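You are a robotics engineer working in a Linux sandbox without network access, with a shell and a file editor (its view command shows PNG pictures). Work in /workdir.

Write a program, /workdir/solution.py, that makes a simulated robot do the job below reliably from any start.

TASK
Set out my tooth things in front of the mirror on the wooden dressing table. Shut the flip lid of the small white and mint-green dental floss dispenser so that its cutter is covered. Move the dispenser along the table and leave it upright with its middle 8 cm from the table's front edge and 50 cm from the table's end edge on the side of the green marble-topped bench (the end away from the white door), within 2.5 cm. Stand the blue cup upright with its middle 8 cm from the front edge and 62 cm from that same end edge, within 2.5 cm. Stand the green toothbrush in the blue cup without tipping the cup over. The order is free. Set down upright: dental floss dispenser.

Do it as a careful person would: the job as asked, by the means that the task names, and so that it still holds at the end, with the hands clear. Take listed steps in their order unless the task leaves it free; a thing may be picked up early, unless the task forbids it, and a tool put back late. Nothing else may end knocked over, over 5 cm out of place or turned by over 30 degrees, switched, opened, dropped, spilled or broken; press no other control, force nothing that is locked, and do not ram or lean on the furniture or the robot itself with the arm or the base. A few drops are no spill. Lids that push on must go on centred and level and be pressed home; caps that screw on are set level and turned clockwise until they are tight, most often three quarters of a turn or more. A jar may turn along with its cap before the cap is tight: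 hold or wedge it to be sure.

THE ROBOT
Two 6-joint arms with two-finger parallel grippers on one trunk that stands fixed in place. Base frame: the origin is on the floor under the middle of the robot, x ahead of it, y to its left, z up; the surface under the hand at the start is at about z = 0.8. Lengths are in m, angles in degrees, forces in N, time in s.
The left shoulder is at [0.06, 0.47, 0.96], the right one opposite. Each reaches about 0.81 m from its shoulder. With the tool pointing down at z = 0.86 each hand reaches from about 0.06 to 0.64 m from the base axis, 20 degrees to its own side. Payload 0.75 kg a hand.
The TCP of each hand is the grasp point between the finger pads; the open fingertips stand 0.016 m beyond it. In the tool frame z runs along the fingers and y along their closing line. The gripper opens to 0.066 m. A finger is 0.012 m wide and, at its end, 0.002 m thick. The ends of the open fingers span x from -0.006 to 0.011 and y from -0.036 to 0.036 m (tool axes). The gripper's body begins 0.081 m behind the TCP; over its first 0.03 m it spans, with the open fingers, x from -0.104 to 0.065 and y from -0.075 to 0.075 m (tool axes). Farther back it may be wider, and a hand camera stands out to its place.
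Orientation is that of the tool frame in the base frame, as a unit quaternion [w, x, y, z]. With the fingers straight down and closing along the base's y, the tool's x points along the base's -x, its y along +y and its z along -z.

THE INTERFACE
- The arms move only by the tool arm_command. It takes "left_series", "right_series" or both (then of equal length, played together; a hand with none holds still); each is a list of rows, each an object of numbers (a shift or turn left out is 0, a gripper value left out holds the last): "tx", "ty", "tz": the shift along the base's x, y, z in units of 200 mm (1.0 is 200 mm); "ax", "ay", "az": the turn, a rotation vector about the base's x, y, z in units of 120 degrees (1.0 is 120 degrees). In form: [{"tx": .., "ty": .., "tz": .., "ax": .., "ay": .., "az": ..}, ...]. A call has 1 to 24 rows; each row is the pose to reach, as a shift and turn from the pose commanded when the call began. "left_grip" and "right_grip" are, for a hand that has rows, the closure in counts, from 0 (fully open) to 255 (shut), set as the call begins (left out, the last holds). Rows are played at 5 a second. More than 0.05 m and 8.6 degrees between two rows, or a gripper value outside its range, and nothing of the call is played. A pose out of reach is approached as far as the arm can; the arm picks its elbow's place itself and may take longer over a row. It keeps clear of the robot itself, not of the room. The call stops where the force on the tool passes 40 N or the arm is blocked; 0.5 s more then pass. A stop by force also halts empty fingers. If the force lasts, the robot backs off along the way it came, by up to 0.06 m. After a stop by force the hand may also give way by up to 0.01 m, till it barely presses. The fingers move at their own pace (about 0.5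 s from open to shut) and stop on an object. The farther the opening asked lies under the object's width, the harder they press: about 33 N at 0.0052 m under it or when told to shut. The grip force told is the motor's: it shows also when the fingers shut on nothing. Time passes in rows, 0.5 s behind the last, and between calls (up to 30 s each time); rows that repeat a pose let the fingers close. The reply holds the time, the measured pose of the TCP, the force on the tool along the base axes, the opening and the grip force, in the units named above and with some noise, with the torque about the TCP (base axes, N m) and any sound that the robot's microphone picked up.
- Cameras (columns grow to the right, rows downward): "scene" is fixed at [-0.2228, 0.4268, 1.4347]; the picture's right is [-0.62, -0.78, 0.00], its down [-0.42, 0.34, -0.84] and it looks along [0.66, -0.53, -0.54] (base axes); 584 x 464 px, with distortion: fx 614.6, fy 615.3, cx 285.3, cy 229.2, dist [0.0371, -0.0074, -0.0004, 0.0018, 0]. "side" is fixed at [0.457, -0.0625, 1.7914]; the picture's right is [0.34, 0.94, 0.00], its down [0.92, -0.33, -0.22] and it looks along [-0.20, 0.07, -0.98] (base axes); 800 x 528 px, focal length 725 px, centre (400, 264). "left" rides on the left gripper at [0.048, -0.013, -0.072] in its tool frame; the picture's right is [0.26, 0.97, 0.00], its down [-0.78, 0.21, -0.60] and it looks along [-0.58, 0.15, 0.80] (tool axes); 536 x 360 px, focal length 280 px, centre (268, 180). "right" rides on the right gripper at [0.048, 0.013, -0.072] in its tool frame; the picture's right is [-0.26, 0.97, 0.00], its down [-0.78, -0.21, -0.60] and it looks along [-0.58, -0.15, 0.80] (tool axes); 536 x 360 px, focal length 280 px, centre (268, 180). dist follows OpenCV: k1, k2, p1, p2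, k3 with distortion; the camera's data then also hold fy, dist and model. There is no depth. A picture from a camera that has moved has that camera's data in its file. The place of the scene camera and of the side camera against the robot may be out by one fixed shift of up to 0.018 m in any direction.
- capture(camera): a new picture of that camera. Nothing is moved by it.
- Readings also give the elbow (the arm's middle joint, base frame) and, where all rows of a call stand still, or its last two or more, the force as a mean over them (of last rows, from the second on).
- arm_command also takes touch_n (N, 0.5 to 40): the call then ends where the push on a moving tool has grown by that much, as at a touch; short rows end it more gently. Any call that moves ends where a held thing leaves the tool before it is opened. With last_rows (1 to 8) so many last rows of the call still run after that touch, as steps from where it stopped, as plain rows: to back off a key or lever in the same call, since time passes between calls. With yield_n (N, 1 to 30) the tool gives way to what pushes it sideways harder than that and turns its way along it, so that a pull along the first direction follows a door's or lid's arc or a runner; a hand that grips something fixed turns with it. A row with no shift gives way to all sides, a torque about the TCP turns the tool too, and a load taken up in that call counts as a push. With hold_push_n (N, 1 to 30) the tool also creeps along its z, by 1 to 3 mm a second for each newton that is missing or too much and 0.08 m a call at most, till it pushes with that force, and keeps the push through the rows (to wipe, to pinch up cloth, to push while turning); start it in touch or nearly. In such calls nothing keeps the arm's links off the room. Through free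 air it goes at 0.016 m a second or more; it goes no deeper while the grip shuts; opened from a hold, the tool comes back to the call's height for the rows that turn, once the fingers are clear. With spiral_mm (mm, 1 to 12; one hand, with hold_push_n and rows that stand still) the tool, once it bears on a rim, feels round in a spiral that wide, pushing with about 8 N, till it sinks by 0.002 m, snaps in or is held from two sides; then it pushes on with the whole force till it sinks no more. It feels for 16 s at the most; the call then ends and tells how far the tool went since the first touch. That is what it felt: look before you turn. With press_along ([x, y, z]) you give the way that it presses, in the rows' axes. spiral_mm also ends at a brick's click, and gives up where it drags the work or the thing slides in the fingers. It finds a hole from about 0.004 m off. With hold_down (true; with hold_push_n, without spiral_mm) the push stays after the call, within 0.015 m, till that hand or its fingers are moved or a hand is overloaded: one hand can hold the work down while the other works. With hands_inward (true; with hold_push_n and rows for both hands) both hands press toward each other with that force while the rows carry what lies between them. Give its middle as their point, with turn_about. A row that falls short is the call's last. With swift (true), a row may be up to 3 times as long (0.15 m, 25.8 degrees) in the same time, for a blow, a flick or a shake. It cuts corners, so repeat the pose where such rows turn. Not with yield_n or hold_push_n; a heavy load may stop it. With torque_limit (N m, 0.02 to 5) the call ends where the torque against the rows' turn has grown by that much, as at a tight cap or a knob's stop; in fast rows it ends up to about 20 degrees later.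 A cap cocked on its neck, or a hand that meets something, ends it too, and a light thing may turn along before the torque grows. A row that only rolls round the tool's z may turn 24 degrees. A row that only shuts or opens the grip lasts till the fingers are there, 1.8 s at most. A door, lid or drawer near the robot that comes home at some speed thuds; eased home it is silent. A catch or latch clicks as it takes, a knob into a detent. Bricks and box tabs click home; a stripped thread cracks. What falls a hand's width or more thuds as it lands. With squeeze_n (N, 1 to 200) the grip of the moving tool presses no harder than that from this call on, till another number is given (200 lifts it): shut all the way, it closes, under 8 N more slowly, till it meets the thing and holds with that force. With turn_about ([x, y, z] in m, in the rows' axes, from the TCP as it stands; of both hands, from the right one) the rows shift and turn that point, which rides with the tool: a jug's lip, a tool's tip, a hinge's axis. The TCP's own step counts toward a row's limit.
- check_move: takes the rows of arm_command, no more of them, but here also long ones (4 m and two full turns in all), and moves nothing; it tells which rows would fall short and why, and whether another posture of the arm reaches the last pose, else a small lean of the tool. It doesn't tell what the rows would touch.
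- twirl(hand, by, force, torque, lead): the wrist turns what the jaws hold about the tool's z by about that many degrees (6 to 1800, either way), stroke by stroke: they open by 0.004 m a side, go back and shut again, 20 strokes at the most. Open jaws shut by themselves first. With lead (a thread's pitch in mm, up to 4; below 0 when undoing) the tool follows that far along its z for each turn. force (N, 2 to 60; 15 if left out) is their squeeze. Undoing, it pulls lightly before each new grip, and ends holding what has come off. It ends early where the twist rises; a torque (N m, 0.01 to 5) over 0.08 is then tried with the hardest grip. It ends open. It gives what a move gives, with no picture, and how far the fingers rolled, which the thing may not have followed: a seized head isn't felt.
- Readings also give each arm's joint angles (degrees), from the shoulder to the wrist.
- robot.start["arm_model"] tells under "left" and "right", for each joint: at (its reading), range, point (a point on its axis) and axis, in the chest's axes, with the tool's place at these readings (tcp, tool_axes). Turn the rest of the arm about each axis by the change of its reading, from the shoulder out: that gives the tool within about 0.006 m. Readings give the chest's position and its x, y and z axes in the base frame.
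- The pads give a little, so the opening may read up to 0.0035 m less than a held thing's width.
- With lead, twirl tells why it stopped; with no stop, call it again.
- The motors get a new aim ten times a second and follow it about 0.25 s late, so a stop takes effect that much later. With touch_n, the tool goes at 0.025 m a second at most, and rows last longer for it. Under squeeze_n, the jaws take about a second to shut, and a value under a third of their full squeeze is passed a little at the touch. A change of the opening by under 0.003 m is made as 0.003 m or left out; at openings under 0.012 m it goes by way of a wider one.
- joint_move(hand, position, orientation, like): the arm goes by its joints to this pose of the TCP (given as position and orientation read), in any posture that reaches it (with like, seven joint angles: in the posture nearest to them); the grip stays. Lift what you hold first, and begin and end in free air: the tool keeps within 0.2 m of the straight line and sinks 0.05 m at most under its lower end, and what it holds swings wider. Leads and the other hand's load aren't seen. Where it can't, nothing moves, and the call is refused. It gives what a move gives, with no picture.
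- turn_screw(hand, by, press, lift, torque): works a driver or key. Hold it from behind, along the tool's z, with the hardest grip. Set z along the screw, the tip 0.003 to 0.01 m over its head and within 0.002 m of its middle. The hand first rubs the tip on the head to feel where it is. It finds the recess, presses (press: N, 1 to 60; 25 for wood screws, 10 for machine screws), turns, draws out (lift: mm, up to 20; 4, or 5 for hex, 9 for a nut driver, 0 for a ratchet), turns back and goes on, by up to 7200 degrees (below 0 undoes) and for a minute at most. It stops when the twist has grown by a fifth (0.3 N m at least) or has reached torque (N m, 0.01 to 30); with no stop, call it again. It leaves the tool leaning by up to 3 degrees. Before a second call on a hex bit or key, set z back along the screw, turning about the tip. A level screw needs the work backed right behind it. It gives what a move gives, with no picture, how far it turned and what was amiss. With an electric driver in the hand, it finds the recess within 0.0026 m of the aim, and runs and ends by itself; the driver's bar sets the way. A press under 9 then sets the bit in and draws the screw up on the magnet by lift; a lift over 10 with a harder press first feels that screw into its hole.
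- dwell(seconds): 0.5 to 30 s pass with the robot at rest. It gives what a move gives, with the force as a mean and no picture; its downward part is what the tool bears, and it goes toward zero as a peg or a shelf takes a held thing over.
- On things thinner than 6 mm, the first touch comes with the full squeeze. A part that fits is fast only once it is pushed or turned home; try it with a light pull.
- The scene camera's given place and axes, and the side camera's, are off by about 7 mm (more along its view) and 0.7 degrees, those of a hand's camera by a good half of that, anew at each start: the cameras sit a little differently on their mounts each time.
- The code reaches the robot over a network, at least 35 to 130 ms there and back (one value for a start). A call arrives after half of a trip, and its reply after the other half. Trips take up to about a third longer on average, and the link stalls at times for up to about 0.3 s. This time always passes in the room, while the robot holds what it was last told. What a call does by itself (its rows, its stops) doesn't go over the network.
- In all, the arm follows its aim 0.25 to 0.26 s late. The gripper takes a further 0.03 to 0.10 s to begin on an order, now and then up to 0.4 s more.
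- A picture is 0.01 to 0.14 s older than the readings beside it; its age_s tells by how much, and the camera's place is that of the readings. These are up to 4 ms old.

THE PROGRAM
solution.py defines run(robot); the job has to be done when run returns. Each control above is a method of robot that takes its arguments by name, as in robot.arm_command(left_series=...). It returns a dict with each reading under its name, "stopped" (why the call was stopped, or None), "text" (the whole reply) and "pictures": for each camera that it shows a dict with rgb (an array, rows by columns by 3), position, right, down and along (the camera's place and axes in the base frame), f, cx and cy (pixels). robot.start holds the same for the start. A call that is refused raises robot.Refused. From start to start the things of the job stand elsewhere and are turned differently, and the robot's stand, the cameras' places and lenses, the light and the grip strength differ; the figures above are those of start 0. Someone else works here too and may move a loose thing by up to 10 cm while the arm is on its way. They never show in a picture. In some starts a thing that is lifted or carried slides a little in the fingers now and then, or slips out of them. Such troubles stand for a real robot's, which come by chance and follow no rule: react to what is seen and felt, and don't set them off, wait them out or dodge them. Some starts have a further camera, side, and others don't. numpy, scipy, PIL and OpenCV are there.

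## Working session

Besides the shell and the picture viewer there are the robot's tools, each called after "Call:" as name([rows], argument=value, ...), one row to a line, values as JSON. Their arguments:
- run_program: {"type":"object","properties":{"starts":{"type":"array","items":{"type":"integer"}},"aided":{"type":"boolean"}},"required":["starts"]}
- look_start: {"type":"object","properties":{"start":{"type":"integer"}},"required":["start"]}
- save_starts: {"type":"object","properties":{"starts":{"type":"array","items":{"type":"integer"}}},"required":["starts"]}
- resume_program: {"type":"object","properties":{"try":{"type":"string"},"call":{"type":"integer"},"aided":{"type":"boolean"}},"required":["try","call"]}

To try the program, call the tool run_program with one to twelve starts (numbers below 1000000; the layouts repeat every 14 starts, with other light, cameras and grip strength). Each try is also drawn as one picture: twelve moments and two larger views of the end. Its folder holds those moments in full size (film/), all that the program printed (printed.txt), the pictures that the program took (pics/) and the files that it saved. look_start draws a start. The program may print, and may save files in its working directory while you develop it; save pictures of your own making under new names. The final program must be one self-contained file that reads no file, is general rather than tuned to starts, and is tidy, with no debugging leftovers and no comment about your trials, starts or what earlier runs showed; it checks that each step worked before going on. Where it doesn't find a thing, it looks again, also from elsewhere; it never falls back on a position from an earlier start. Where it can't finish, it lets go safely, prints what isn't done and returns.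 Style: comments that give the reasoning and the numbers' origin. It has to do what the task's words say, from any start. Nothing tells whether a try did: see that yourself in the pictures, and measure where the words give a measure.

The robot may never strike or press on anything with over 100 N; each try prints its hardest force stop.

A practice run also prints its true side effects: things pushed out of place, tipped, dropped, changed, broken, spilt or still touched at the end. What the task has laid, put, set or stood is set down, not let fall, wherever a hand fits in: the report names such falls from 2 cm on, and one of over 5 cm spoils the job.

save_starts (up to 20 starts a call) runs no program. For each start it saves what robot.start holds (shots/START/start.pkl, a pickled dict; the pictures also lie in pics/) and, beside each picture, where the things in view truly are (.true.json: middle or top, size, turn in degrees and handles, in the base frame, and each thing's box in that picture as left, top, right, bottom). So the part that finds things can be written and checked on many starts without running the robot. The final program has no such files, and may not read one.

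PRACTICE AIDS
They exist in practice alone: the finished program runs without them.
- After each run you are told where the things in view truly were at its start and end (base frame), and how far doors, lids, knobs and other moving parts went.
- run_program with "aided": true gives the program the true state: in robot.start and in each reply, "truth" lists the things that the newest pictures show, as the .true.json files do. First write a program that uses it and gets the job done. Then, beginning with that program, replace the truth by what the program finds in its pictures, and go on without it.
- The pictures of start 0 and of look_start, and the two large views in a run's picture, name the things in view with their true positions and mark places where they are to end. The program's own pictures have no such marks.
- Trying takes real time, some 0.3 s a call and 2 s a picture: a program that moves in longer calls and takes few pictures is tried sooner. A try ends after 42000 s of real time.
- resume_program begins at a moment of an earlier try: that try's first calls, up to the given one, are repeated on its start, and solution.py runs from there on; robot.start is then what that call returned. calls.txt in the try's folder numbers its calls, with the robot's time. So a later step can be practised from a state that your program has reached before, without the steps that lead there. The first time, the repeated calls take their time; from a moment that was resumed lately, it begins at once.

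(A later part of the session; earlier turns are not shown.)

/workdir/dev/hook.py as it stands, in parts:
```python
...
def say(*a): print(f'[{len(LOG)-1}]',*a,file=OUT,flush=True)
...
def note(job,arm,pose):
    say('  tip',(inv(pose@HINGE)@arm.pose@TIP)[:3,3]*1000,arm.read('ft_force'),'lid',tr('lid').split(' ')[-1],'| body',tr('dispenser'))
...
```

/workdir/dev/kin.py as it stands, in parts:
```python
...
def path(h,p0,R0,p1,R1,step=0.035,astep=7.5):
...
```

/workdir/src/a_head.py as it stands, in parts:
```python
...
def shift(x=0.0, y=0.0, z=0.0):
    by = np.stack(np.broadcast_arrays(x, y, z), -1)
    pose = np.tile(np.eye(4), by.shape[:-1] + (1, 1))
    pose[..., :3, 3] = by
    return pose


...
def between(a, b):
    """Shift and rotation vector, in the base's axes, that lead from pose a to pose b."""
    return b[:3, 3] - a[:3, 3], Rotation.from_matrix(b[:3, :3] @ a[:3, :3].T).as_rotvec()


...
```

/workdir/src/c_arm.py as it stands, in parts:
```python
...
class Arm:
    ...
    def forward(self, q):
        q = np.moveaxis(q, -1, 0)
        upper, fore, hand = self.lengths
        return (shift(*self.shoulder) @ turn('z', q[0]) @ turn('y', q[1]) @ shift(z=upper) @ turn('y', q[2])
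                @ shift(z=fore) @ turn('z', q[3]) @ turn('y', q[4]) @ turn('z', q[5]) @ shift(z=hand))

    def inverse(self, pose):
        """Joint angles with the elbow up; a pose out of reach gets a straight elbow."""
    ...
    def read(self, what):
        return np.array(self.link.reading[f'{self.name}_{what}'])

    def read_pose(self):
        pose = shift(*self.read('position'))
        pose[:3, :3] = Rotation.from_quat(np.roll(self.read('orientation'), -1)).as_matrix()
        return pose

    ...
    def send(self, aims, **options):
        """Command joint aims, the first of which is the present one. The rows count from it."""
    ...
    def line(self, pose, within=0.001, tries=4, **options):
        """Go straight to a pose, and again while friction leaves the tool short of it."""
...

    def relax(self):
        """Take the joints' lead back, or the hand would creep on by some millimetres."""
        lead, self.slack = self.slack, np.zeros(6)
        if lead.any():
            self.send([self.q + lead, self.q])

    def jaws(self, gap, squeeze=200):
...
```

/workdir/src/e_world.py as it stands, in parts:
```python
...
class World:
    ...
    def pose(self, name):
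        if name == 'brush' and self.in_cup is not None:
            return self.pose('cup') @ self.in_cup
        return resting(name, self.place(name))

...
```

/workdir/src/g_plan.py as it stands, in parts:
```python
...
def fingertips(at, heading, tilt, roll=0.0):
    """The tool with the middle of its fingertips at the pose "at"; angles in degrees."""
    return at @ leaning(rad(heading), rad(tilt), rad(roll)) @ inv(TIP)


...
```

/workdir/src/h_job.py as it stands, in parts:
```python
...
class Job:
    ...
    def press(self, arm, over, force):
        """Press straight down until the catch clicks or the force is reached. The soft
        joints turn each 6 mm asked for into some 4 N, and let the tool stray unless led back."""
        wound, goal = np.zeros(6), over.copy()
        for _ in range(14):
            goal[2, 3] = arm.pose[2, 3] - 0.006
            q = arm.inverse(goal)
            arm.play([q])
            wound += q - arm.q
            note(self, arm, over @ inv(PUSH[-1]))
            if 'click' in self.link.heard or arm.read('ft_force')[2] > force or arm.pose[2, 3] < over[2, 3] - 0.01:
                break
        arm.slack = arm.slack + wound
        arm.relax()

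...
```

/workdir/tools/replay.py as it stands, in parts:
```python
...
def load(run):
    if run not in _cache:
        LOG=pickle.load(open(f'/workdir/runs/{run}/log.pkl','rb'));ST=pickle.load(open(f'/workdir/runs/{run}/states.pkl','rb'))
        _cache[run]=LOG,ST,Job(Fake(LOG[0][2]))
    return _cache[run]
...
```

Call:
run_program(starts=[0,2,5,11], aided=true)

```text
start 0: the program ran to its end; ended at 295 s after 198 calls; force stops 0; side effects: none; picture: runs/013_start0/film.png
truly, at the start (base frame, m): dental floss box lid middle [0.367, 0.019, 0.842], turned to 110.0 degrees (shut 0.0, open 130.0); dental floss box middle [0.382, 0.012, 0.818], turned 66.0 degrees; dressing table top [0.362, -0.06, 0.8], turned -90.0 degrees; rinse cup middle [0.378, -0.079, 0.843], turned -162.0 degrees; toothbrush middle [0.43, 0.141, 0.808], turned 100.0 degrees; curling iron switch middle [0.396, -0.23, 0.841], slid to 0.0 (shut 0.0, open 0.022); mirror face middle [0.623, 0.1, 1.035], turned to 0.0 degrees (shut 0.0, open 40.0); hair wax jar lid middle [0.4, 0.382, 0.843], turned -91.0 degrees; curling iron middle [0.513, -0.23, 0.821], turned 0.0 degrees; hair wax jar middle [0.4, 0.382, 0.823], turned -91.0 degrees; nail polish bottle cap middle [0.574, -0.078, 0.855], turned -85.0 degrees; nail polish bottle cap middle [0.574, -0.042, 0.855], turned -82.0 degrees; lighted mirror dial middle [0.586, 0.1, 0.835], turned to 0.0 degrees (shut 0.0, open 120.0); curling iron clamp middle [0.546, -0.23, 0.844], turned to -0.0 degrees (shut 0.0, open 25.0); nail polish bottle middle [0.574, -0.078, 0.825], turned -85.0 degrees; nail polish bottle middle [0.574, -0.042, 0.825], turned -82.0 degrees
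truly, at the end (base frame, m): dental floss box lid middle [0.355, 0.156, 0.842], turned to -0.0 degrees (shut 0.0, open 130.0); dental floss box middle [0.355, 0.155, 0.818], turned 179.0 degrees; dressing table top [0.362, -0.06, 0.8], turned -90.0 degrees; rinse cup middle [0.352, 0.039, 0.843], turned -153.0 degrees; toothbrush middle [0.374, 0.049, 0.889], turned 25.0 degrees; lipstick cap middle [0.36, 0.52, 0.847], turned -94.0 degrees; hair wax jar lid middle [0.4, 0.382, 0.843], turned -91.0 degrees; lipstick cap middle [0.391, 0.521, 0.847], turned -89.0 degrees; lipstick middle [0.36, 0.52, 0.832], turned -94.0 degrees; lipstick cap middle [0.42, 0.52, 0.847], turned -84.0 degrees; hair wax jar middle [0.4, 0.382, 0.823], turned -91.0 degrees; claw hair clip jaw middle [0.396, 0.462, 0.815], turned to -0.0 degrees (shut 0.0, open 38.0); lipstick middle [0.391, 0.521, 0.832], turned -89.0 degrees; hair dryer switch middle [0.393, -0.556, 0.843], slid to -0.0 (shut 0.0, open 0.024); claw hair clip middle [0.416, 0.461, 0.822], turned -92.0 degrees; lipstick middle [0.42, 0.52, 0.832], turned -84.0 degrees
truly, parts that move: dental floss box lid turns from 0 (shut) to 130 (open) degrees: 110 at the start, -0 to 110.1 on the way, -0 at the end; curling iron switch slides from 0 (shut) to 22 (open) mm: 0 at the start, 0 to 0 on the way, 0 at the end; mirror face turns from 0 (shut) to 40 (open) degrees: 0 at the start, 0 to 0 on the way, 0 at the end; lighted mirror dial turns from 0 (shut) to 120 (open) degrees: 0 at the start, 0 to 0 on the way, 0 at the end; curling iron clamp turns from 0 (shut) to 25 (open) degrees: -0 at the start, -0 to -0 on the way, -0 at the end; hair dryer switch slides from 0 (shut) to 24 (open) mm: -0 at the start, -0 to -0 on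 the way, -0 at the end; center dresser drawer slides from 0 (shut) to 328 (open) mm: 0 at the start, 0 to 0 on the way, 0 at the end; heated roller set switch slides from 0 (shut) to 16 (open) mm: 0 at the start, 0 to 0 on the way, 0 at the end

start 2: the program ran to its end; ended at 263 s after 172 calls; force stops 0; side effects: none; picture: runs/013_start2/film.png
truly, at the start (base frame, m): dental floss box lid middle [0.352, -0.013, 0.842], turned to 110.0 degrees (shut 0.0, open 130.0); dental floss box middle [0.36, 0.001, 0.818], turned 149.0 degrees; dressing table top [0.362, -0.06, 0.8], turned -90.0 degrees; rinse cup middle [0.408, -0.091, 0.843], turned 111.0 degrees; toothbrush middle [0.443, 0.114, 0.808], turned 92.0 degrees; curling iron switch middle [0.396, -0.23, 0.841], slid to 0.0 (shut 0.0, open 0.022); curling iron middle [0.513, -0.23, 0.821], turned 0.0 degrees; mirror face middle [0.623, 0.1, 1.035], turned to 0.0 degrees (shut 0.0, open 40.0); hair wax jar lid middle [0.4, 0.382, 0.843], turned -91.0 degrees; nail polish bottle cap middle [0.574, -0.078, 0.855], turned -85.0 degrees; nail polish bottle cap middle [0.574, -0.042, 0.855], turned -82.0 degrees; curling iron clamp middle [0.546, -0.23, 0.844], turned to -0.0 degrees (shut 0.0, open 25.0); hair wax jar middle [0.4, 0.382, 0.823], turned -91.0 degrees; nail polish bottle middle [0.574, -0.078, 0.825], turned -85.0 degrees; lighted mirror dial middle [0.586, 0.1, 0.835], turned to 0.0 degrees (shut 0.0, open 120.0); nail polish bottle middle [0.574, -0.042, 0.825], turned -82.0 degrees
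truly, at the end (base frame, m): dental floss box lid middle [0.353, 0.155, 0.842], turned to -0.0 degrees (shut 0.0, open 130.0); dental floss box middle [0.353, 0.154, 0.818], turned 180.0 degrees; dressing table top [0.362, -0.06, 0.8], turned -90.0 degrees; rinse cup middle [0.351, 0.038, 0.843], turned 109.0 degrees; toothbrush middle [0.374, 0.047, 0.889], turned 28.0 degrees; lipstick cap middle [0.36, 0.52, 0.847], turned -94.0 degrees; hair wax jar lid middle [0.4, 0.382, 0.843], turned -91.0 degrees; lipstick cap middle [0.391, 0.521, 0.847], turned -89.0 degrees; lipstick middle [0.36, 0.52, 0.832], turned -94.0 degrees; lipstick cap middle [0.42, 0.52, 0.847], turned -84.0 degrees; hair wax jar middle [0.4, 0.382, 0.823], turned -91.0 degrees; claw hair clip jaw middle [0.396, 0.462, 0.815], turned to -0.0 degrees (shut 0.0, open 38.0); lipstick middle [0.391, 0.521, 0.832], turned -89.0 degrees; hair dryer switch middle [0.393, -0.556, 0.843], slid to -0.0 (shut 0.0, open 0.024); claw hair clip middle [0.416, 0.461, 0.822], turned -92.0 degrees; lipstick middle [0.42, 0.52, 0.832], turned -84.0 degrees
truly, parts that move: dental floss box lid turns from 0 (shut) to 130 (open) degrees: 110 at the start, -0 to 110.1 on the way, -0 at the end; curling iron switch slides from 0 (shut) to 22 (open) mm: 0 at the start, 0 to 0 on the way, 0 at the end; mirror face turns from 0 (shut) to 40 (open) degrees: 0 at the start, 0 to 0 on the way, 0 at the end; curling iron clamp turns from 0 (shut) to 25 (open) degrees: -0 at the start, -0 to -0 on the way, -0 at the end; lighted mirror dial turns from 0 (shut) to 120 (open) degrees: 0 at the start, 0 to 0 on the way, 0 at the end; hair dryer switch slides from 0 (shut) to 24 (open) mm: -0 at the start, -0 to -0 on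 the way, -0 at the end; center dresser drawer slides from 0 (shut) to 328 (open) mm: 0 at the start, 0 to 0 on the way, 0 at the end; heated roller set switch slides from 0 (shut) to 16 (open) mm: 0 at the start, 0 to 0 on the way, 0 at the end

start 5: the program ran to its end; ended at 217 s after 154 calls; force stops 0; side effects: floss4 is still touched; floss4 lid is still touched; picture: runs/013_start5/film.png
truly, at the start (base frame, m): dental floss box lid middle [0.371, -0.114, 0.842], turned to 110.0 degrees (shut 0.0, open 130.0); dental floss box middle [0.357, -0.105, 0.818], turned -124.0 degrees; dressing table top [0.362, -0.11, 0.8], turned -90.0 degrees; rinse cup middle [0.44, -0.148, 0.843], turned -110.0 degrees; toothbrush middle [0.438, 0.137, 0.808], turned -85.0 degrees; curling iron switch middle [0.396, -0.28, 0.841], slid to 0.0 (shut 0.0, open 0.022); curling iron middle [0.513, -0.28, 0.821], turned 0.0 degrees; nail polish bottle cap middle [0.574, -0.128, 0.855], turned -85.0 degrees; mirror face middle [0.623, 0.05, 1.035], turned to 0.0 degrees (shut 0.0, open 40.0); nail polish bottle cap middle [0.574, -0.092, 0.855], turned -82.0 degrees; curling iron clamp middle [0.546, -0.28, 0.844], turned to -0.0 degrees (shut 0.0, open 25.0); nail polish bottle middle [0.574, -0.128, 0.825], turned -85.0 degrees; nail polish bottle cap middle [0.61, -0.128, 0.855], turned -81.0 degrees; nail polish bottle middle [0.574, -0.092, 0.825], turned -82.0 degrees; nail polish bottle cap middle [0.61, -0.093, 0.855], turned -94.0 degrees; hair wax jar lid middle [0.4, 0.332, 0.843], turned -91.0 degrees
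truly, at the end (base frame, m): dental floss box lid middle [0.371, 0.036, 0.843], turned to 8.3 degrees (shut 0.0, open 130.0); dental floss box middle [0.371, 0.036, 0.818], turned 0.0 degrees; dressing table top [0.362, -0.11, 0.8], turned -90.0 degrees; rinse cup middle [0.44, -0.148, 0.843], turned -110.0 degrees; toothbrush middle [0.438, 0.137, 0.808], turned -85.0 degrees; lighted mirror dial middle [0.586, 0.05, 0.835], turned to 0.0 degrees (shut 0.0, open 120.0); nail polish bottle middle [0.574, -0.092, 0.825], turned -82.0 degrees; nail polish bottle cap middle [0.574, -0.092, 0.855], turned -82.0 degrees; lighted mirror middle [0.622, 0.05, 0.918], turned -90.0 degrees; nail polish bottle middle [0.574, -0.128, 0.825], turned -85.0 degrees; nail polish bottle cap middle [0.574, -0.128, 0.855], turned -85.0 degrees; nail polish bottle middle [0.61, -0.093, 0.825], turned -94.0 degrees; nail polish bottle cap middle [0.61, -0.093, 0.855], turned -94.0 degrees; hair wax jar lid middle [0.4, 0.332, 0.843], turned -91.0 degrees; nail polish bottle middle [0.61, -0.128, 0.825], turned -81.0 degrees; nail polish bottle cap middle [0.61, -0.128, 0.855], turned -81.0 degrees
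truly, parts that move: dental floss box lid turns from 0 (shut) to 130 (open) degrees: 110 at the start, 8.3 to 110.1 on the way, 8.3 at the end; curling iron switch slides from 0 (shut) to 22 (open) mm: 0 at the start, 0 to 0 on the way, 0 at the end; mirror face turns from 0 (shut) to 40 (open) degrees: 0 at the start, 0 to 0 on the way, 0 at the end; curling iron clamp turns from 0 (shut) to 25 (open) degrees: -0 at the start, -0 to -0 on the way, -0 at the end; hair dryer switch slides from 0 (shut) to 24 (open) mm: -0 at the start, -0 to -0 on the way, -0 at the end; lighted mirror dial turns from 0 (shut) to 120 (open) degrees: 0 at the start, 0 to 0 on the way, 0 at the end; center dresser drawer slides from 0 (shut) to 328 (open) mm: 0 at the start, 0 to 0 on the way, 0 at the end; heated roller set switch slides from 0 (shut) to 16 (open) mm: 0 at the start, 0 to 0 on the way, 0 at the end

start 11: the program ran to its end; ended at 360 s after 243 calls; force stops 0; side effects: none; picture: runs/013_start11/film.png
truly, at the start (base frame, m): dental floss box lid middle [0.301, -0.071, 0.842], turned to 110.0 degrees (shut 0.0, open 130.0); dental floss box middle [0.317, -0.07, 0.818], turned 93.0 degrees; dressing table top [0.362, -0.16, 0.8], turned -90.0 degrees; rinse cup middle [0.431, -0.189, 0.843], turned 5.0 degrees; toothbrush middle [0.436, 0.083, 0.808], turned -112.0 degrees; curling iron switch middle [0.396, -0.33, 0.841], slid to 0.0 (shut 0.0, open 0.022); curling iron middle [0.513, -0.33, 0.821], turned 0.0 degrees; curling iron clamp middle [0.546, -0.33, 0.844], turned to -0.0 degrees (shut 0.0, open 25.0); nail polish bottle cap middle [0.574, -0.178, 0.855], turned -85.0 degrees; nail polish bottle cap middle [0.574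, -0.142, 0.855], turned -82.0 degrees; nail polish bottle cap middle [0.61, -0.178, 0.855], turned -81.0 degrees; nail polish bottle middle [0.574, -0.178, 0.825], turned -85.0 degrees; hair wax jar lid middle [0.4, 0.282, 0.843], turned -91.0 degrees; nail polish bottle cap middle [0.61, -0.143, 0.855], turned -94.0 degrees; nail polish bottle middle [0.574, -0.142, 0.825], turned -82.0 degrees; curling iron cord middle [0.548, -0.379, 0.809]
truly, at the end (base frame, m): dental floss box lid middle [0.351, 0.058, 0.842], turned to -0.0 degrees (shut 0.0, open 130.0); dental floss box middle [0.351, 0.058, 0.818], turned 0.0 degrees; dressing table top [0.362, -0.16, 0.8], turned -90.0 degrees; rinse cup middle [0.35, -0.061, 0.843], turned 4.0 degrees; toothbrush middle [0.343, -0.084, 0.888], turned -110.0 degrees; lipstick cap middle [0.36, 0.42, 0.847], turned -94.0 degrees; lipstick cap middle [0.391, 0.421, 0.847], turned -89.0 degrees; lipstick middle [0.36, 0.42, 0.832], turned -94.0 degrees; lipstick cap middle [0.42, 0.42, 0.847], turned -84.0 degrees; curling iron switch middle [0.396, -0.33, 0.841], slid to 0.0 (shut 0.0, open 0.022); lipstick middle [0.391, 0.421, 0.832], turned -89.0 degrees; eye shadow compact lid middle [0.39, 0.482, 0.815], turned to -0.0 degrees (shut 0.0, open 115.0); lipstick middle [0.42, 0.42, 0.832], turned -84.0 degrees; hair wax jar lid middle [0.4, 0.282, 0.843], turned -91.0 degrees; claw hair clip jaw middle [0.396, 0.362, 0.815], turned to -0.0 degrees (shut 0.0, open 38.0); claw hair clip middle [0.416, 0.361, 0.822], turned -92.0 degrees
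truly, parts that move: dental floss box lid turns from 0 (shut) to 130 (open) degrees: 110 at the start, -0 to 110.1 on the way, -0 at the end; curling iron switch slides from 0 (shut) to 22 (open) mm: 0 at the start, 0 to 0 on the way, 0 at the end; curling iron clamp turns from 0 (shut) to 25 (open) degrees: -0 at the start, -0 to -0 on the way, -0 at the end; mirror face turns from 0 (shut) to 40 (open) degrees: 0 at the start, 0 to 0 on the way, 0 at the end; lighted mirror dial turns from 0 (shut) to 120 (open) degrees: 0 at the start, 0 to 0 on the way, 0 at the end; heated roller set switch slides from 0 (shut) to 16 (open) mm: 0 at the start, 0 to 0 on the way, 0 at the end; claw hair clip jaw turns from 0 (shut) to 38 (open) degrees: -0 at the start, -0 to -0 on the way, -0 at the end; eye shadow compact lid turns from 0 (shut) to 115 (open) degrees: -0 at the start, -0 to -0 on the way, -0 at the end
```

```bash
cd /workdir; cat > tools/show.sh <<'EOF'
#!/bin/bash
# compact event log of runs
for r in "$@"; do echo "#### $r"; grep -v -e ' look ' -e '  tip' -e '^    ' -e surveyed -e '== ' /workdir/runs/$r/dev.txt | cut -c1-${W:-130}; done
EOF
chmod +x tools/show.sh; tools/show.sh 013_start{0,2,11}; tail -n +5 runs/013_start5/dev.txt | cut -c1-200
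```

```text
#### 013_start0
[38] plan dispenser 0s NONE
[38] plan dispenser 0s ('brush',) False NONE
[38] plan dispenser 1s ('cup',) False left head 156 tilt 0 to [ 354.0  160.0  818.0  180.0] lift 14
[38] plan cup 1s right head -180 tilt 4 to [ 394.0 -160.0  800.0    0.0] lift 14
[47] grip right cup gap 0.0031 err [-0.3  0.9  0.5]
[59] plan dispenser 1s left head 156 tilt 0 to [ 354.0  160.0  818.0  180.0] lift 14
[73] grip left dispenser gap 0.0389 err [ 0.3 -0.4  1.5]
[101] grip left dispenser gap 0.0389 err [ 0.5  0.1 -1.3]
[123] HEARD click
[133] plan cup 0s right head 20 tilt 4 to [ 354.0   40.0  800.0    0.0] lift 14
[148] grip right cup gap 0.0034 err [-0.4 -0.9 -0.4]
[160] plan brush 1s left head -79 tilt 30 to [ 374.5   53.8  895.4   30.0] lift None
[173] grip left brush gap 0.0101 err [ 1.5  1.3 -0.5]
[197] standing True 1.0 [0.374, 0.049, 0.889] 25.0 60
[198] END []
#### 013_start2
[38] plan dispenser 1s left head -120 tilt 15 to [ 348.0  158.0  818.0  180.0] lift 14
[52] grip left dispenser gap 0.039 err [ 0.1 -1.1 -0.1]
[80] grip left dispenser gap 0.0388 err [-0.2  0.0 -0.4]
[100] HEARD click
[110] plan cup 0s right head 20 tilt 4 to [ 348.0   38.0  800.0    0.0] lift 14
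[124] grip right cup gap 0.0019 err [-0.2  0.6 -0.0]
[136] plan brush 1s left head -88 tilt 30 to [ 369.2   49.3  895.4   30.0] lift None
[147] grip left brush gap 0.0101 err [ 0.3  1.4  0.1]
[171] standing True 1.0 [0.374, 0.047, 0.889] 28.0 61
[172] END []
#### 013_start11
[38] plan dispenser 2s right head 3 tilt 0 to [ 336.0    0.0  818.0    0.0] lift 14
[51] grip right dispenser gap 0.039 err [-0.6 -0.9 -0.4]
[79] grip right dispenser gap 0.0388 err [ 1.6  0.7  1.5]
[124] grip right dispenser gap 0.0388 err [-0.2 -1.0  0.7]
[141] HEARD click
[151] plan dispenser 1s left head 93 tilt 0 to [ 356.0   62.0  818.0    0.0] lift 14
[165] grip left dispenser gap 0.039 err [ 0.5  0.7  0.6]
[177] plan cup 1s right head 180 tilt 4 to [356.0 -58.0 800.0   0.0] lift 14
[182] TROUBLE the cup is not where it was
[188] plan cup 0s right head -20 tilt 4 to [356.0 -58.0 800.0   0.0] lift 14
[197] grip right cup gap 0.0036 err [-0.1  0.2  0.8]
[208] plan brush 1s left head -22 tilt 0 to [ 350.4  -80.4  895.4 -105.0] lift None
[219] grip left brush gap 0.01 err [-0.1 -1.2 -1.9]
[242] standing True 0.6640625 [0.343, -0.084, 0.888] -110.0 60
[243] END []
[38] == shut_lid
[38] plan dispenser 2s right head -35 tilt 15 to [ 356.0   40.0  818.0    0.0] lift 14
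[42]  look right 0s  dispenser [ 351.1 -103.1  235.3  108.3   -0.0] [0.357, -0.105, 0.818] -124.0 0 | cup [ 433.9 -146.7    0.0    0.0   -0.0] [0.44, -0.148, 0.843] -110.0 0
[44]  look right 0s  dispenser [ 351.2 -103.1  235.4  106.8   -0.0] [0.357, -0.105, 0.818] -124.0 0 | cup [ 434.0 -146.7    0.0    0.0    0.0] [0.44, -0.148, 0.843] -110.0 0
[50] grip right dispenser gap 0.039 err [-0.5  0.1  1.9]
[63]  look right 0s  dispenser [358.9  40.3   0.7 106.5  -0.0] [0.365, 0.037, 0.818] 1.0 0 | brush [ 432.9  139.9  274.0    3.5    0.0] [0.438, 0.137, 0.808] -85.0 0
[63] == shut_lid
[65]  look right 0s  dispenser [359.1  40.6   0.8 106.5  -0.0] [0.365, 0.037, 0.818] 1.0 0 | brush [ 433.0  140.1  274.0    3.6    0.0] [0.438, 0.137, 0.808] -85.0 0
[70]  look left 1s  dispenser [359.5  39.9   0.7 106.7  -0.0] [0.365, 0.037, 0.818] 1.0 0 | cup [ 434.8 -146.8    0.0    0.0   -0.0] [0.44, -0.148, 0.843] -110.0 0
[73]  look right 0s  dispenser [359.7  39.6   0.7 106.7  -0.0] [0.365, 0.037, 0.818] 1.0 0 | brush [ 433.2  139.4  274.0    4.5    0.0] [0.438, 0.137, 0.808] -85.0 0
[79] grip right dispenser gap 0.039 err [ 0.2 -0.4  1.3]
[82]   tip [ 1.1 27.5 -0.9] [ 7.5 -4.8 -7.0] lid 110.1 | body [0.365, 0.037, 0.819] 1.0 0
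[84]   tip [-0.5 16.4 -0.1] [-10.8   8.0   5.6] lid 110.1 | body [0.365, 0.037, 0.819] 1.0 0
[87]   tip [  0.7  14.2   5.9] [10.5 -8.6 -9.0] lid 89.3 | body [0.365, 0.037, 0.819] 1.0 0
[90]   tip [-0.7  6.8 13.0] [ 3.4 -3.9  3.5] lid 62.1 | body [0.365, 0.037, 0.82] 1.0 0
[93]   tip [ 0.2 -4.2 20.1] [ 0.1  1.7  2.3] lid 42.1 | body [0.365, 0.037, 0.82] 1.0 0
[96]   tip [  1.5 -12.0  20.3] [ 1.1 -3.3  5.0] lid 19.7 | body [0.365, 0.037, 0.82] 1.0 0
[97]   tip [  1.0 -14.5  18.9] [-0.3  1.9  8.8] lid 11.8 | body [0.365, 0.037, 0.82] 1.0 0
[98]   tip [  0.3 -15.3  18.2] [-9.4  8.6 10.4] lid 11.0 | body [0.365, 0.036, 0.819] 1.0 0
[99]   tip [  2.6 -13.3  16.2] [ 3.3 -1.9 12.3] lid 10.9 | body [0.365, 0.035, 0.818] 1.0 0
[100]   tip [  2.6 -13.5  15.9] [-0.4  2.5 17.7] lid 10.2 | body [0.365, 0.035, 0.818] 1.0 0
[101]   tip [  1.4 -14.8  16.3] [  0.0   4.6  21.1] lid 9.3 | body [0.365, 0.035, 0.818] 1.0 0
[102]   tip [  1.1 -14.9  16.1] [-2.3  6.2 23.6] lid 8.5 | body [0.365, 0.035, 0.818] 1.0 0
[103]   tip [  3.3 -11.8  18.5] [-4.2  1.3  1.8] lid 12.5 | body [0.366, 0.035, 0.818] 1.0 0
[112]  look right 0s  dispenser [361.9  40.8  -0.2   9.1   0.0] [0.367, 0.037, 0.818] 1.0 0 | brush [ 433.2  139.3  274.0    4.7    0.0] [0.438, 0.137, 0.808] -85.0 0
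[112] == shut_lid
[116]  look right 0s  dispenser [361.8  40.8  -1.2   9.7   0.0] [0.367, 0.037, 0.818] 1.0 0 | brush [ 433.1  139.3  273.9    4.7    0.0] [0.438, 0.137, 0.808] -85.0 0
[121]  look left 1s  dispenser [361.9  40.4  -1.1   9.8   0.0] [0.367, 0.037, 0.818] 1.0 0
[124]  look right 0s  brush [ 433.2  139.1  273.9    4.9    0.0] [0.438, 0.137, 0.808] -85.0 0
[130] grip right dispenser gap 0.039 err [-2.0 -0.2 -0.6]
[133]   tip [-1.6 27.0 -3.0] [11.0 -7.6 -9.8] lid 12.8 | body [0.37, 0.037, 0.819] 0.0 0
[135]   tip [-0.2 16.6 -0.0] [-9.0  9.0  4.5] lid 12.8 | body [0.37, 0.037, 0.819] 0.0 0
[138]   tip [  0.6  13.1   6.0] [ 9.8 -9.1 -7.8] lid 12.8 | body [0.37, 0.037, 0.82] 0.0 0
[141]   tip [  0.2   5.3  14.7] [11.5 -8.1 -9.0] lid 12.8 | body [0.37, 0.037, 0.82] 0.0 0
[143]   tip [ 0.5 -3.9 18.7] [ 2.8 -0.1 -7.8] lid 12.8 | body [0.37, 0.037, 0.82] 0.0 0
[145]   tip [ -0.6 -13.8  20.2] [-9.0  9.9  4.8] lid 12.8 | body [0.37, 0.037, 0.82] 0.0 0
[146]   tip [  2.3 -15.2  18.3] [-10.0   8.2   8.3] lid 12.0 | body [0.371, 0.037, 0.82] 0.0 0
[147]   tip [  2.0 -14.8  16.3] [-2.6  1.6 10.3] lid 11.4 | body [0.37, 0.036, 0.818] 0.0 0
[148]   tip [  2.3 -15.4  16.1] [ 5.9 -0.6 11.9] lid 10.7 | body [0.371, 0.036, 0.818] 0.0 0
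[149]   tip [  1.5 -14.9  15.8] [ 3.8 -0.5 15.3] lid 9.6 | body [0.371, 0.036, 0.818] 0.0 0
[150]   tip [  0.7 -14.7  15.5] [-0.2  2.1 21.0] lid 9.1 | body [0.371, 0.036, 0.818] 0.0 0
[151]   tip [  0.7 -14.7  15.5] [  2.2   0.3  24.3] lid 9.2 | body [0.371, 0.036, 0.818] 0.0 0
[152]   tip [  1.1 -14.6  15.3] [  0.5   2.9  26.9] lid 8.3 | body [0.371, 0.036, 0.818] 0.0 0
[153]   tip [  1.2 -14.6  15.2] [-4.3  7.3 32.4] lid 8.3 | body [0.371, 0.036, 0.818] 0.0 0
[153] CRASH end
    stopped = self.link.call('arm_command', **{self.name + '_series': rows}, **options)['stopped']
              ~~~~~~~~~~~~~~^^^^^^^^^^^^^^^^^^^^^^^^^^^^^^^^^^^^^^^^^^^^^^^^^^^^^^^^^^^
  File "solution.py", line 1263, in _logged
    o=_call(self,control,**kw);LOG.append((control,kw,o));TRUTH.update({t['name']:t for t in o.get('truth',[]) or []})
  File "solution.py", line 313, in call
    reply = getattr(self.robot, control)(**arguments)
           ~~~~~~~~~~~~^^
Refused: row 1 steps farther than a row can; nothing moved
```

```bash
cd /workdir; for s in 0 2 11; do echo $s; grep -e '  tip' -e HEARD runs/013_start$s/dev.txt | awk '{ if ($0 !~ /lid (110|[2-9][0-9])\./) print }' | cut -c1-120; done; python3 - <<'EOF'
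import pickle
L=pickle.load(open('runs/013_start5/log.pkl','rb'))
print([t for t in L[153][2]['truth'] if 'floss' in t['name']])
print(L[153][2]['text'][:1200])
EOF
```

```text
0
[119]   tip [ -0.2 -14.9  20.2] [10.3 16.6 -3.0] lid 11.6 | body [0.355, 0.156, 0.818] 179.0 0
[120]   tip [ -1.4 -13.2  19.0] [ 8.3  9.5  8.0] lid 9.3 | body [0.355, 0.157, 0.818] 179.0 0
[121]   tip [ -1.0 -14.2  19.1] [  3.0   0.2  10.0] lid 9.1 | body [0.355, 0.157, 0.818] 179.0 0
[122]   tip [  0.1 -14.7  19.0] [ -8.4 -13.8  12.4] lid 8.2 | body [0.355, 0.157, 0.818] 179.0 0
[123] HEARD click
[123]   tip [ -0.5 -15.1  17.2] [  3.9   5.0  13.4] lid -0.0 | body [0.355, 0.157, 0.818] 179.0 0
[124]   tip [  0.3 -15.3  17.1] [ 0.1  1.6  0.4] lid -0.0 | body [0.355, 0.157, 0.818] 179.0 0
2
[85]   tip [-0.4 17.2 -0.1] [ -8.2 -14.0   5.0] lid 101.7 | body [0.354, 0.156, 0.819] -180.0 0
[94]   tip [ -0.7 -13.5  20.6] [ -9.1 -17.2   6.9] lid 12.1 | body [0.354, 0.157, 0.819] -180.0 0
[95]   tip [  0.2 -15.1  20.2] [ 0.9  0.5  6.8] lid 11.6 | body [0.354, 0.157, 0.818] -180.0 0
[96]   tip [  0.4 -14.6  19.4] [-4.1 -7.1  9.3] lid 9.7 | body [0.354, 0.157, 0.818] -180.0 0
[97]   tip [ -2.5 -14.5  19.4] [ -9.3 -11.7  13.0] lid 10.1 | body [0.354, 0.157, 0.818] -180.0 0
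[98]   tip [ -1.0 -15.4  19.2] [  3.4   0.6  14.1] lid 9.3 | body [0.354, 0.157, 0.818] -180.0 0
[99]   tip [ -0.8 -15.4  18.5] [  9.3   7.6  14.8] lid 7.8 | body [0.354, 0.157, 0.818] -180.0 0
[100] HEARD click
[100]   tip [  0.4 -14.3  16.5] [  6.5  11.9  15.7] lid 0.2 | body [0.354, 0.157, 0.818] -180.0 0
[101]   tip [  0.8 -14.6  17.4] [ 6.2  4.4  1.4] lid 0.2 | body [0.354, 0.157, 0.818] -180.0 0
11
[96]   tip [ -2.1 -16.6  18.8] [ 1.2 -8.1 12.6] lid 13.9 | body [0.327, -0.001, 0.819] 0.0 0
[97]   tip [ -2.8 -16.7  17.9] [-6.3 -5.8 15.5] lid 11.4 | body [0.327, -0.001, 0.819] 0.0 0
[98]   tip [ -2.9 -16.6  17.4] [-5.6 -8.5 19.3] lid 10.8 | body [0.326, -0.001, 0.818] 0.0 1
[99]   tip [ -2.5 -16.7  17.1] [-14.1  -1.2  22.5] lid 10.5 | body [0.327, -0.001, 0.818] 0.0 1
[100]   tip [  1.9 -18.6  18.4] [ 0.8 -2.3  0.5] lid 11.3 | body [0.327, -0.001, 0.818] 0.0 1
[127]   tip [ 0.3 27.7 -2.0] [  4.8  -6.7 -10.2] lid 15.2 | body [0.33, -0.003, 0.818] 0.0 0
[129]   tip [-0.2 16.8 -0.3] [-7.6  9.5  5.8] lid 15.1 | body [0.33, -0.003, 0.818] 0.0 0
[131]   tip [  0.4  12.9   5.3] [-2.3  1.3 -9.7] lid 15.1 | body [0.33, -0.003, 0.818] 0.0 0
[132]   tip [-0.0  6.5 13.3] [-1.6  3.1 -9.3] lid 15.1 | body [0.33, -0.003, 0.819] 0.0 0
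[133]   tip [ 0.4 -2.9 19.0] [-1.3  3.1 -9.3] lid 15.1 | body [0.33, -0.003, 0.819] 0.0 0
[136]   tip [  1.2 -12.7  19.6] [-10.6   9.9   5.5] lid 15.1 | body [0.33, -0.003, 0.819] 0.0 0
[137]   tip [  1.2 -14.8  18.8] [ 0.5  0.2  8.1] lid 11.4 | body [0.33, -0.003, 0.818] 0.0 0
[138]   tip [ -0.6 -15.6  18.2] [-0.9  3.8 11.6] lid 9.9 | body [0.33, -0.004, 0.818] 0.0 0
[139]   tip [  1.6 -15.2  17.2] [  1.9   0.6  13.4] lid 8.0 | body [0.33, -0.004, 0.818] 0.0 0
[140]   tip [  1.9 -15.2  17.2] [  1.4   0.2  16.1] lid 8.1 | body [0.33, -0.004, 0.818] 0.0 0
[141] HEARD click
[141]   tip [  0.5 -15.5  15.8] [ 1.5 -0.9 19.1] lid -0.0 | body [0.33, -0.004, 0.818] 0.0 0
[142]   tip [ -0.1 -15.5  16.6] [-6.6  6.9 -0.1] lid -0.0 | body [0.33, -0.004, 0.818] 0.0 0
[{'name': 'dental floss box lid', 'centre': [0.371, 0.036, 0.843], 'handles': [[0.371, 0.028, 0.844]], 'moves': 'turns', 'axis': [-1.0, 0.0, 0.0], 'pivot': [0.371, 0.044, 0.836], 'now': 8.3, 'shut_open': [0.0, 130.0]}, {'name': 'dental floss box', 'centre': [0.371, 0.036, 0.818], 'size': [0.04, 0.016, 0.036], 'yaw': 0.0, 'tilt': 0, 'foot_top_z': [0.8, 0.836]}]
t: 216.6
left_position: [0.3687, 0.0452, 0.8668]
left_orientation: [0.343, 0.609, 0.623, -0.35]
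left_ft_force: [-4.3, 7.3, 32.4]
left_wrist_torque: [-0.04, -0.12, -0.04]
left_finger_gap: 0.0
left_finger_force: 16.8
left_joint angles: [39.5, 29.2, 0.0, 108.7, 94.8, 41.4, -127.3]
left_elbow: [0.2129, 0.344, 1.193]
right_position: [0.3588, 0.039, 0.8239]
right_orientation: [0.285, -0.641, 0.658, 0.273]
right_ft_force: [2.3, 0.2, -0.2]
right_wrist_torque: [-0.04, 0.27, 0.37]
right_finger_gap: 0.039
right_finger_force: 22.0
right_joint angles: [51.1, 39.6, 0.0, 90.1, 69.9, 27.6, -95.5]
right_elbow: [0.209, -0.285, 1.1529]
left joints allow a turn about the tool's z of: [40.0, -300.0]
chest position: [-0.0003, -0.0002, 0.96]
chest axes: [[1.0, 0.0, 0.0004], [0.0, 1.0, 0.0], [-0.0004, 0.0, 1.0]]
```

```bash
cd /workdir; ls runs/013_start5/film runs/013_start5 | head -30
```

```text
runs/013_start5:
calls.txt
dev.txt
film
film.png
log.pkl
pics
printed.txt
solution.py
states.pkl

runs/013_start5/film:
00_0s.png
01_23s.png
02_37s.png
03_56s.png
04_73s.png
05_92s.png
06_107s.png
07_129s.png
08_145s.png
09_172s.png
10_191s.png
11_217s.png
```

```bash
cd /workdir; sed -n 140,156p runs/013_start5/calls.txt | cut -c1-200; python3 - <<'EOF'
import sys,glob,pickle
exec(open('/workdir/tools/replay.py').read().split("if __name__")[0])
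# joint stiffness from presses: change in J^T F against change in (command - actual)
rows=[]
for run,a,b in (('013_start5',145,153),('013_start5',96,102),('013_start11',136,141),('013_start2',94,100),('013_start0',119,123)):
    LOG,ST,job=load(run);name=[k for k in LOG[b][1] if k.endswith('series')][0][:-7];arm=job.arms[name=='right']
    # commanded pose by accumulation from the start
    job.link.reading=dict(LOG[0][2]);cmd=arm.read_pose()
    for k in range(1,b+1):
        c,kw,o=LOG[k];job.link.reading.update(o)
        if name+'_series' in kw:
            r=kw[name+'_series'][-1];n=cmd.copy();n[:3,3]+=0.2*np.array([r['tx'],r['ty'],r['tz']]);n[:3,:3]=Rotation.from_rotvec(rad(120)*np.array([r['ax'],r['ay'],r['az']])).as_matrix()@cmd[:3,:3];cmd=n
        if k>=a:
            P=arm.read_pose();q=arm.inverse(P);J=np.array([np.r_[between(P,arm.forward(q+1e-5*np.eye(6)[i]))]/1e-5 for i in range(6)])
            tau=J@np.r_[arm.read('ft_force'),arm.read('wrist_torque')]
            print(run,k,np.degrees(arm.inverse(cmd)-q),tau,arm.read('ft_force'),between(P,cmd)[0]*1000)
EOF
```

```text
140 205.2 s arm_command
141 206.2 s arm_command
142 207.2 s arm_command
143 208.0 s arm_command
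144 209.0 s arm_command
145 209.8 s arm_command
146 210.7 s arm_command
147 211.7 s arm_command
148 212.5 s arm_command
149 213.3 s arm_command
150 214.1 s arm_command
151 215.0 s arm_command
152 215.8 s arm_command
153 216.6 s arm_command
013_start5 145 [-0.78  1.02 -0.62 -2.59 -1.68  2.38] [-1.12 -1.3   2.76  0.96  1.66  0.11] [-9.   9.9  4.8] [ 3.86 -5.9  -4.72]
013_start5 146 [-0.41  1.31 -0.34 -2.38 -1.28  2.88] [-1.49 -3.05  1.61  0.57  1.52  0.06] [-10.    8.2   8.3] [ 3.6  -2.75 -8.61]
013_start5 147 [-0.53  1.48  0.64 -2.44 -1.53  2.75] [-0.22 -4.92 -2.18 -0.75  0.95 -0.1 ] [-2.6  1.6 10.3] [ -1.09   0.69 -15.73]
013_start5 148 [-0.86  1.88  0.75 -1.64 -1.76  2.36] [ 1.95 -6.56 -5.35 -1.5   0.88  0.05] [ 5.9 -0.6 11.9] [ -5.25   0.98 -21.62]
013_start5 149 [-0.91  2.39  0.73 -0.98 -1.99  2.3 ] [ 1.65 -8.19 -5.91 -1.85  0.98 -0.04] [ 3.8 -0.5 15.3] [ -6.65   2.25 -27.31]
013_start5 150 [-0.94  2.96  0.81 -1.07 -2.26  2.61] [  0.93 -10.54  -6.03  -1.92   1.78  -0.12] [-0.2  2.1 21. ] [ -7.36   3.43 -33.1 ]
013_start5 151 [-0.97  3.58  0.81 -1.   -2.52  2.38] [  0.96 -12.51  -8.05  -2.24   2.24   0.08] [ 2.2  0.3 24.3] [ -8.07   4.6  -39.12]
013_start5 152 [-1.    4.21  0.78 -0.8  -2.65  2.23] [  0.92 -13.68  -8.02  -2.31   2.94   0.05] [ 0.5  2.9 26.9] [ -9.18   5.67 -44.93]
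013_start5 153 [-1.04  4.84  0.78 -0.74 -2.8   2.32] [  0.39 -15.84  -7.57  -2.06   3.64   0.12] [-4.3  7.3 32.4] [-10.39   6.74 -50.83]
013_start5 96 [-0.39  0.79  0.65 -3.53 -1.32  3.37] [-0.45 -2.76 -2.51 -0.58  0.31  0.08] [ 1.1 -3.3  5. ] [ 1.78 -0.2  -7.91]
013_start5 97 [-0.63  1.28  0.42 -2.55 -1.28  2.99] [ 0.46 -4.36 -2.32 -0.64  0.87 -0.01] [-0.3  1.9  8.8] [ -1.14  -0.77 -12.55]
013_start5 98 [-0.52  1.77 -0.05 -2.49 -1.28  2.79] [-1.05 -4.16  0.87  0.19  1.57 -0.06] [-9.4  8.6 10.4] [  0.98  -1.39 -14.45]
013_start5 99 [-0.5   2.12  0.58 -2.25 -1.6   2.8 ] [ 0.65 -6.63 -5.12 -1.36  1.18  0.03] [ 3.3 -1.9 12.3] [ -1.75   2.26 -21.9 ]
013_start5 100 [-1.07  2.68  0.59 -2.09 -1.84  2.9 ] [ 0.89 -8.85 -4.94 -1.41  1.47 -0.02] [-0.4  2.5 17.7] [ -6.53   0.57 -27.62]
013_start5 101 [-1.19  3.21  0.66 -1.81 -2.27  2.64] [  1.28 -10.56  -5.73  -1.48   2.12   0.1 ] [ 0.   4.6 21.1] [ -7.99   1.78 -33.93]
013_start5 102 [-1.32  3.67  0.69 -1.37 -2.81  2.22] [  0.89 -11.59  -5.61  -1.63   2.7   -0.05] [-2.3  6.2 23.6] [ -9.16   3.08 -39.73]
013_start11 136 [-0.4   1.01 -0.61 -2.99 -1.01  2.9 ] [-1.95 -1.43  3.03  0.72  1.24 -0.07] [-10.6   9.9   5.5] [ 4.4  -4.4  -3.73]
013_start11 137 [-0.71  1.42  0.13 -2.89 -1.01  2.66] [ 0.48 -4.22 -2.64 -0.6   0.45  0.03] [0.5 0.2 8.1] [ -1.6   -1.93 -12.08]
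013_start11 138 [-0.71  1.75  0.32 -2.87 -1.62  2.74] [ 0.4  -5.87 -2.76 -0.58  1.39  0.08] [-0.9  3.8 11.6] [ -1.13   0.18 -17.31]
013_start11 139 [-0.77  2.09  0.54 -2.73 -1.91  3.4 ] [ 0.76 -7.28 -4.78 -1.11  1.56  0.04] [ 1.9  0.6 13.4] [ -2.5    2.02 -22.55]
013_start11 140 [-0.79  2.6   0.67 -2.34 -1.95  2.6 ] [ 0.56 -8.62 -5.58 -1.25  1.7   0.05] [ 1.4  0.2 16.1] [ -4.34   3.74 -28.47]
013_start11 141 [-0.66  3.    0.74 -1.88 -1.92  2.46] [  0.33 -10.41  -6.95  -1.61   2.17   0.05] [ 1.5 -0.9 19.1] [ -4.88   5.76 -32.98]
013_start2 94 [ 0.82  0.23 -0.3   0.08 -1.65 -0.08] [ 0.58 -3.04  1.66 -0.2   2.12  0.05] [ -9.1 -17.2   6.9] [-2.59  5.07 -0.43]
013_start2 95 [ 0.77  0.55  0.46 -0.18 -1.72  0.22] [-0.4  -4.7  -3.01  0.53 -0.18 -0.07] [0.9 0.5 6.8] [ -3.88   1.57 -10.29]
013_start2 96 [ 0.66  1.03  0.34 -0.39 -1.51 -0.79] [ 0.36 -5.7  -2.01  0.5   0.86  0.02] [-4.1 -7.1  9.3] [ -3.56   0.5  -15.41]
013_start2 97 [ 0.53  1.25  0.31  0.02 -1.69 -0.8 ] [ 1.74 -7.79 -2.13  0.54  1.42 -0.02] [ -9.3 -11.7  13. ] [ -1.71   0.02 -17.19]
013_start2 98 [ 0.89  1.48  1.27 -0.27 -1.99 -0.29] [-1.98 -9.94 -6.49  1.15 -0.75 -0.15] [ 3.4  0.6 14.1] [ -7.04  -2.17 -27.33]
013_start2 99 [ 0.81  1.83  1.27 -1.1  -1.65  0.11] [ -3.13 -11.17  -8.87   1.58  -1.48  -0.17] [ 9.3  7.6 14.8] [ -7.89  -3.94 -32.57]
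013_start2 100 [ 0.47  2.22  1.13 -1.41 -1.57  0.19] [ -0.8  -12.15  -9.89   1.97  -1.68  -0.1 ] [ 6.5 11.9 15.7] [ -4.65  -6.28 -36.6 ]
013_start0 119 [ 0.53 -1.28  0.08  0.32 -1.16 -0.28] [-1.67  0.18 -3.42  0.53 -2.53 -0.05] [10.3 16.6 -3. ] [-0.95  4.48 15.29]
013_start0 120 [ 0.51  0.76  0.19 -0.18 -1.77 -0.23] [-1.95 -6.5  -6.12  1.18 -1.34 -0.08] [8.3 9.5 8. ] [ -0.51   0.9  -10.72]
013_start0 121 [ 0.92  1.25 -0.03 -1.45 -1.79  0.98] [-1.46 -6.87 -4.43  0.83 -0.21 -0.07] [ 3.   0.2 10. ] [ -4.83   1.82 -16.9 ]
013_start0 122 [ 0.82  1.73 -0.4  -0.64 -1.8   0.16] [ 1.29 -6.96 -1.3   0.46  2.01  0.02] [ -8.4 -13.8  12.4] [ -3.3    2.69 -18.58]
013_start0 123 [ 0.39  2.01  0.32 -0.51 -1.44 -0.07] [-0.67 -9.68 -6.94  1.35 -0.56 -0.11] [ 3.9  5.  13.4] [ -1.98  -2.58 -26.87]
```

```bash
cd /workdir; python3 - <<'EOF'
import sys;sys.path.insert(0,'tools');from ed import *
sub('c_arm','''    def relax(self):
        """Take the joints' lead back, or the hand would creep on by some millimetres."""
        lead, self.slack = self.slack, np.zeros(6)
        if lead.any():
            self.send([self.q + lead, self.q])
''','''    def relax(self):
        """Take the joints' lead back, or the hand would creep on by some millimetres."""
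        lead, self.slack = self.slack, np.zeros(6)
        if lead.any():
            self.send(np.linspace(self.q + lead, self.q, int(abs(lead).max() / rad(1.5)) + 2))
''')
EOF
cat > dev/resume.py <<'EOF'

def revive(robot,run,call):
    L=pickle.load(open(f'/workdir/runs/{run}/log.pkl','rb'));ST=pickle.load(open(f'/workdir/runs/{run}/states.pkl','rb'))
    class F: start=L[0][2]
    job=Job(F);JOB.append(job);job.link.robot=robot;job.link.reading.update(robot.start)
    s=ST[max(k for k in ST if k<=call)];W=job.world;W.x=s['x'].copy();W.covariance=s['covariance'].copy();W.known=set(s['known']);W.in_cup=s['in_cup']
    for a in job.arms: a.offsets=W.x[W.SLOT[a.name]]
    return job
EOF
cat > dev/e7.py <<'EOF'

def run(robot):
    job=revive(robot,'013_start5',145);arm=job.arms[0];D=job.world.pose('dispenser');D[2,3]+=0.002
    for y,F in ((-11,20),(-13,20),(-17,20),(-19,20),(-15,20),(-15,50)):
        say('y',y)
        over=D@fingertips(HINGE@shift(0,y/1000,0.0205),-90,58)
        arm.line(shift(z=0.004)@over,tries=3);arm.line(over,tries=2)
        note(job,arm,D)
        job.press(arm,over,F)
        if 'click' in job.link.heard: break
EOF
cat src/[a-h]_*.py dev/hook.py dev/resume.py dev/e7.py > solution.py; sed -i 's/note(self, arm, over @ inv(PUSH\[-1\]))/note(self, arm, self.world.pose("dispenser"))/' solution.py
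```

```text
(no output)
```

Call:
resume_program(try="013_start5", call=145, aided=true)

```text
start 5: the program ran to its end; ended at 239 s after 32 calls; force stops 0; side effects: floss4 is still touched; floss4 lid is still touched; picture: runs/014_start5/film.png
truly, at the start (base frame, m): dental floss box lid middle [0.371, -0.114, 0.842], turned to 110.0 degrees (shut 0.0, open 130.0); dental floss box middle [0.357, -0.105, 0.818], turned -124.0 degrees; dressing table top [0.362, -0.11, 0.8], turned -90.0 degrees; rinse cup middle [0.44, -0.148, 0.843], turned -110.0 degrees; toothbrush middle [0.438, 0.137, 0.808], turned -85.0 degrees; curling iron switch middle [0.396, -0.28, 0.841], slid to 0.0 (shut 0.0, open 0.022); curling iron middle [0.513, -0.28, 0.821], turned 0.0 degrees; nail polish bottle cap middle [0.574, -0.128, 0.855], turned -85.0 degrees; mirror face middle [0.623, 0.05, 1.035], turned to 0.0 degrees (shut 0.0, open 40.0); nail polish bottle cap middle [0.574, -0.092, 0.855], turned -82.0 degrees; curling iron clamp middle [0.546, -0.28, 0.844], turned to -0.0 degrees (shut 0.0, open 25.0); nail polish bottle middle [0.574, -0.128, 0.825], turned -85.0 degrees; nail polish bottle cap middle [0.61, -0.128, 0.855], turned -81.0 degrees; nail polish bottle middle [0.574, -0.092, 0.825], turned -82.0 degrees; nail polish bottle cap middle [0.61, -0.093, 0.855], turned -94.0 degrees; hair wax jar lid middle [0.4, 0.332, 0.843], turned -91.0 degrees
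truly, at the end (base frame, m): dental floss box lid middle [0.37, 0.036, 0.842], turned to 0.0 degrees (shut 0.0, open 130.0); dental floss box middle [0.37, 0.036, 0.818], turned 0.0 degrees; dressing table top [0.362, -0.11, 0.8], turned -90.0 degrees; rinse cup middle [0.44, -0.148, 0.843], turned -110.0 degrees; toothbrush middle [0.438, 0.137, 0.808], turned -85.0 degrees; lighted mirror dial middle [0.586, 0.05, 0.835], turned to 0.0 degrees (shut 0.0, open 120.0); nail polish bottle middle [0.574, -0.092, 0.825], turned -82.0 degrees; nail polish bottle cap middle [0.574, -0.092, 0.855], turned -82.0 degrees; lighted mirror middle [0.622, 0.05, 0.918], turned -90.0 degrees; nail polish bottle middle [0.574, -0.128, 0.825], turned -85.0 degrees; nail polish bottle cap middle [0.574, -0.128, 0.855], turned -85.0 degrees; nail polish bottle middle [0.61, -0.093, 0.825], turned -94.0 degrees; nail polish bottle cap middle [0.61, -0.093, 0.855], turned -94.0 degrees; nail polish bottle middle [0.61, -0.128, 0.825], turned -81.0 degrees; nail polish bottle cap middle [0.61, -0.128, 0.855], turned -81.0 degrees; hair wax jar lid middle [0.4, 0.332, 0.843], turned -91.0 degrees
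truly, parts that move: dental floss box lid turns from 0 (shut) to 130 (open) degrees: 110 at the start, 0 to 110.1 on the way, 0 at the end; curling iron switch slides from 0 (shut) to 22 (open) mm: 0 at the start, 0 to 0 on the way, 0 at the end; mirror face turns from 0 (shut) to 40 (open) degrees: 0 at the start, 0 to 0 on the way, 0 at the end; curling iron clamp turns from 0 (shut) to 25 (open) degrees: -0 at the start, -0 to -0 on the way, -0 at the end; hair dryer switch slides from 0 (shut) to 24 (open) mm: -0 at the start, -0 to -0 on the way, -0 at the end; lighted mirror dial turns from 0 (shut) to 120 (open) degrees: 0 at the start, 0 to 0 on the way, 0 at the end; claw hair clip jaw turns from 0 (shut) to 38 (open) degrees: -0 at the start, -0 to -0 on the way, -0 at the end
```

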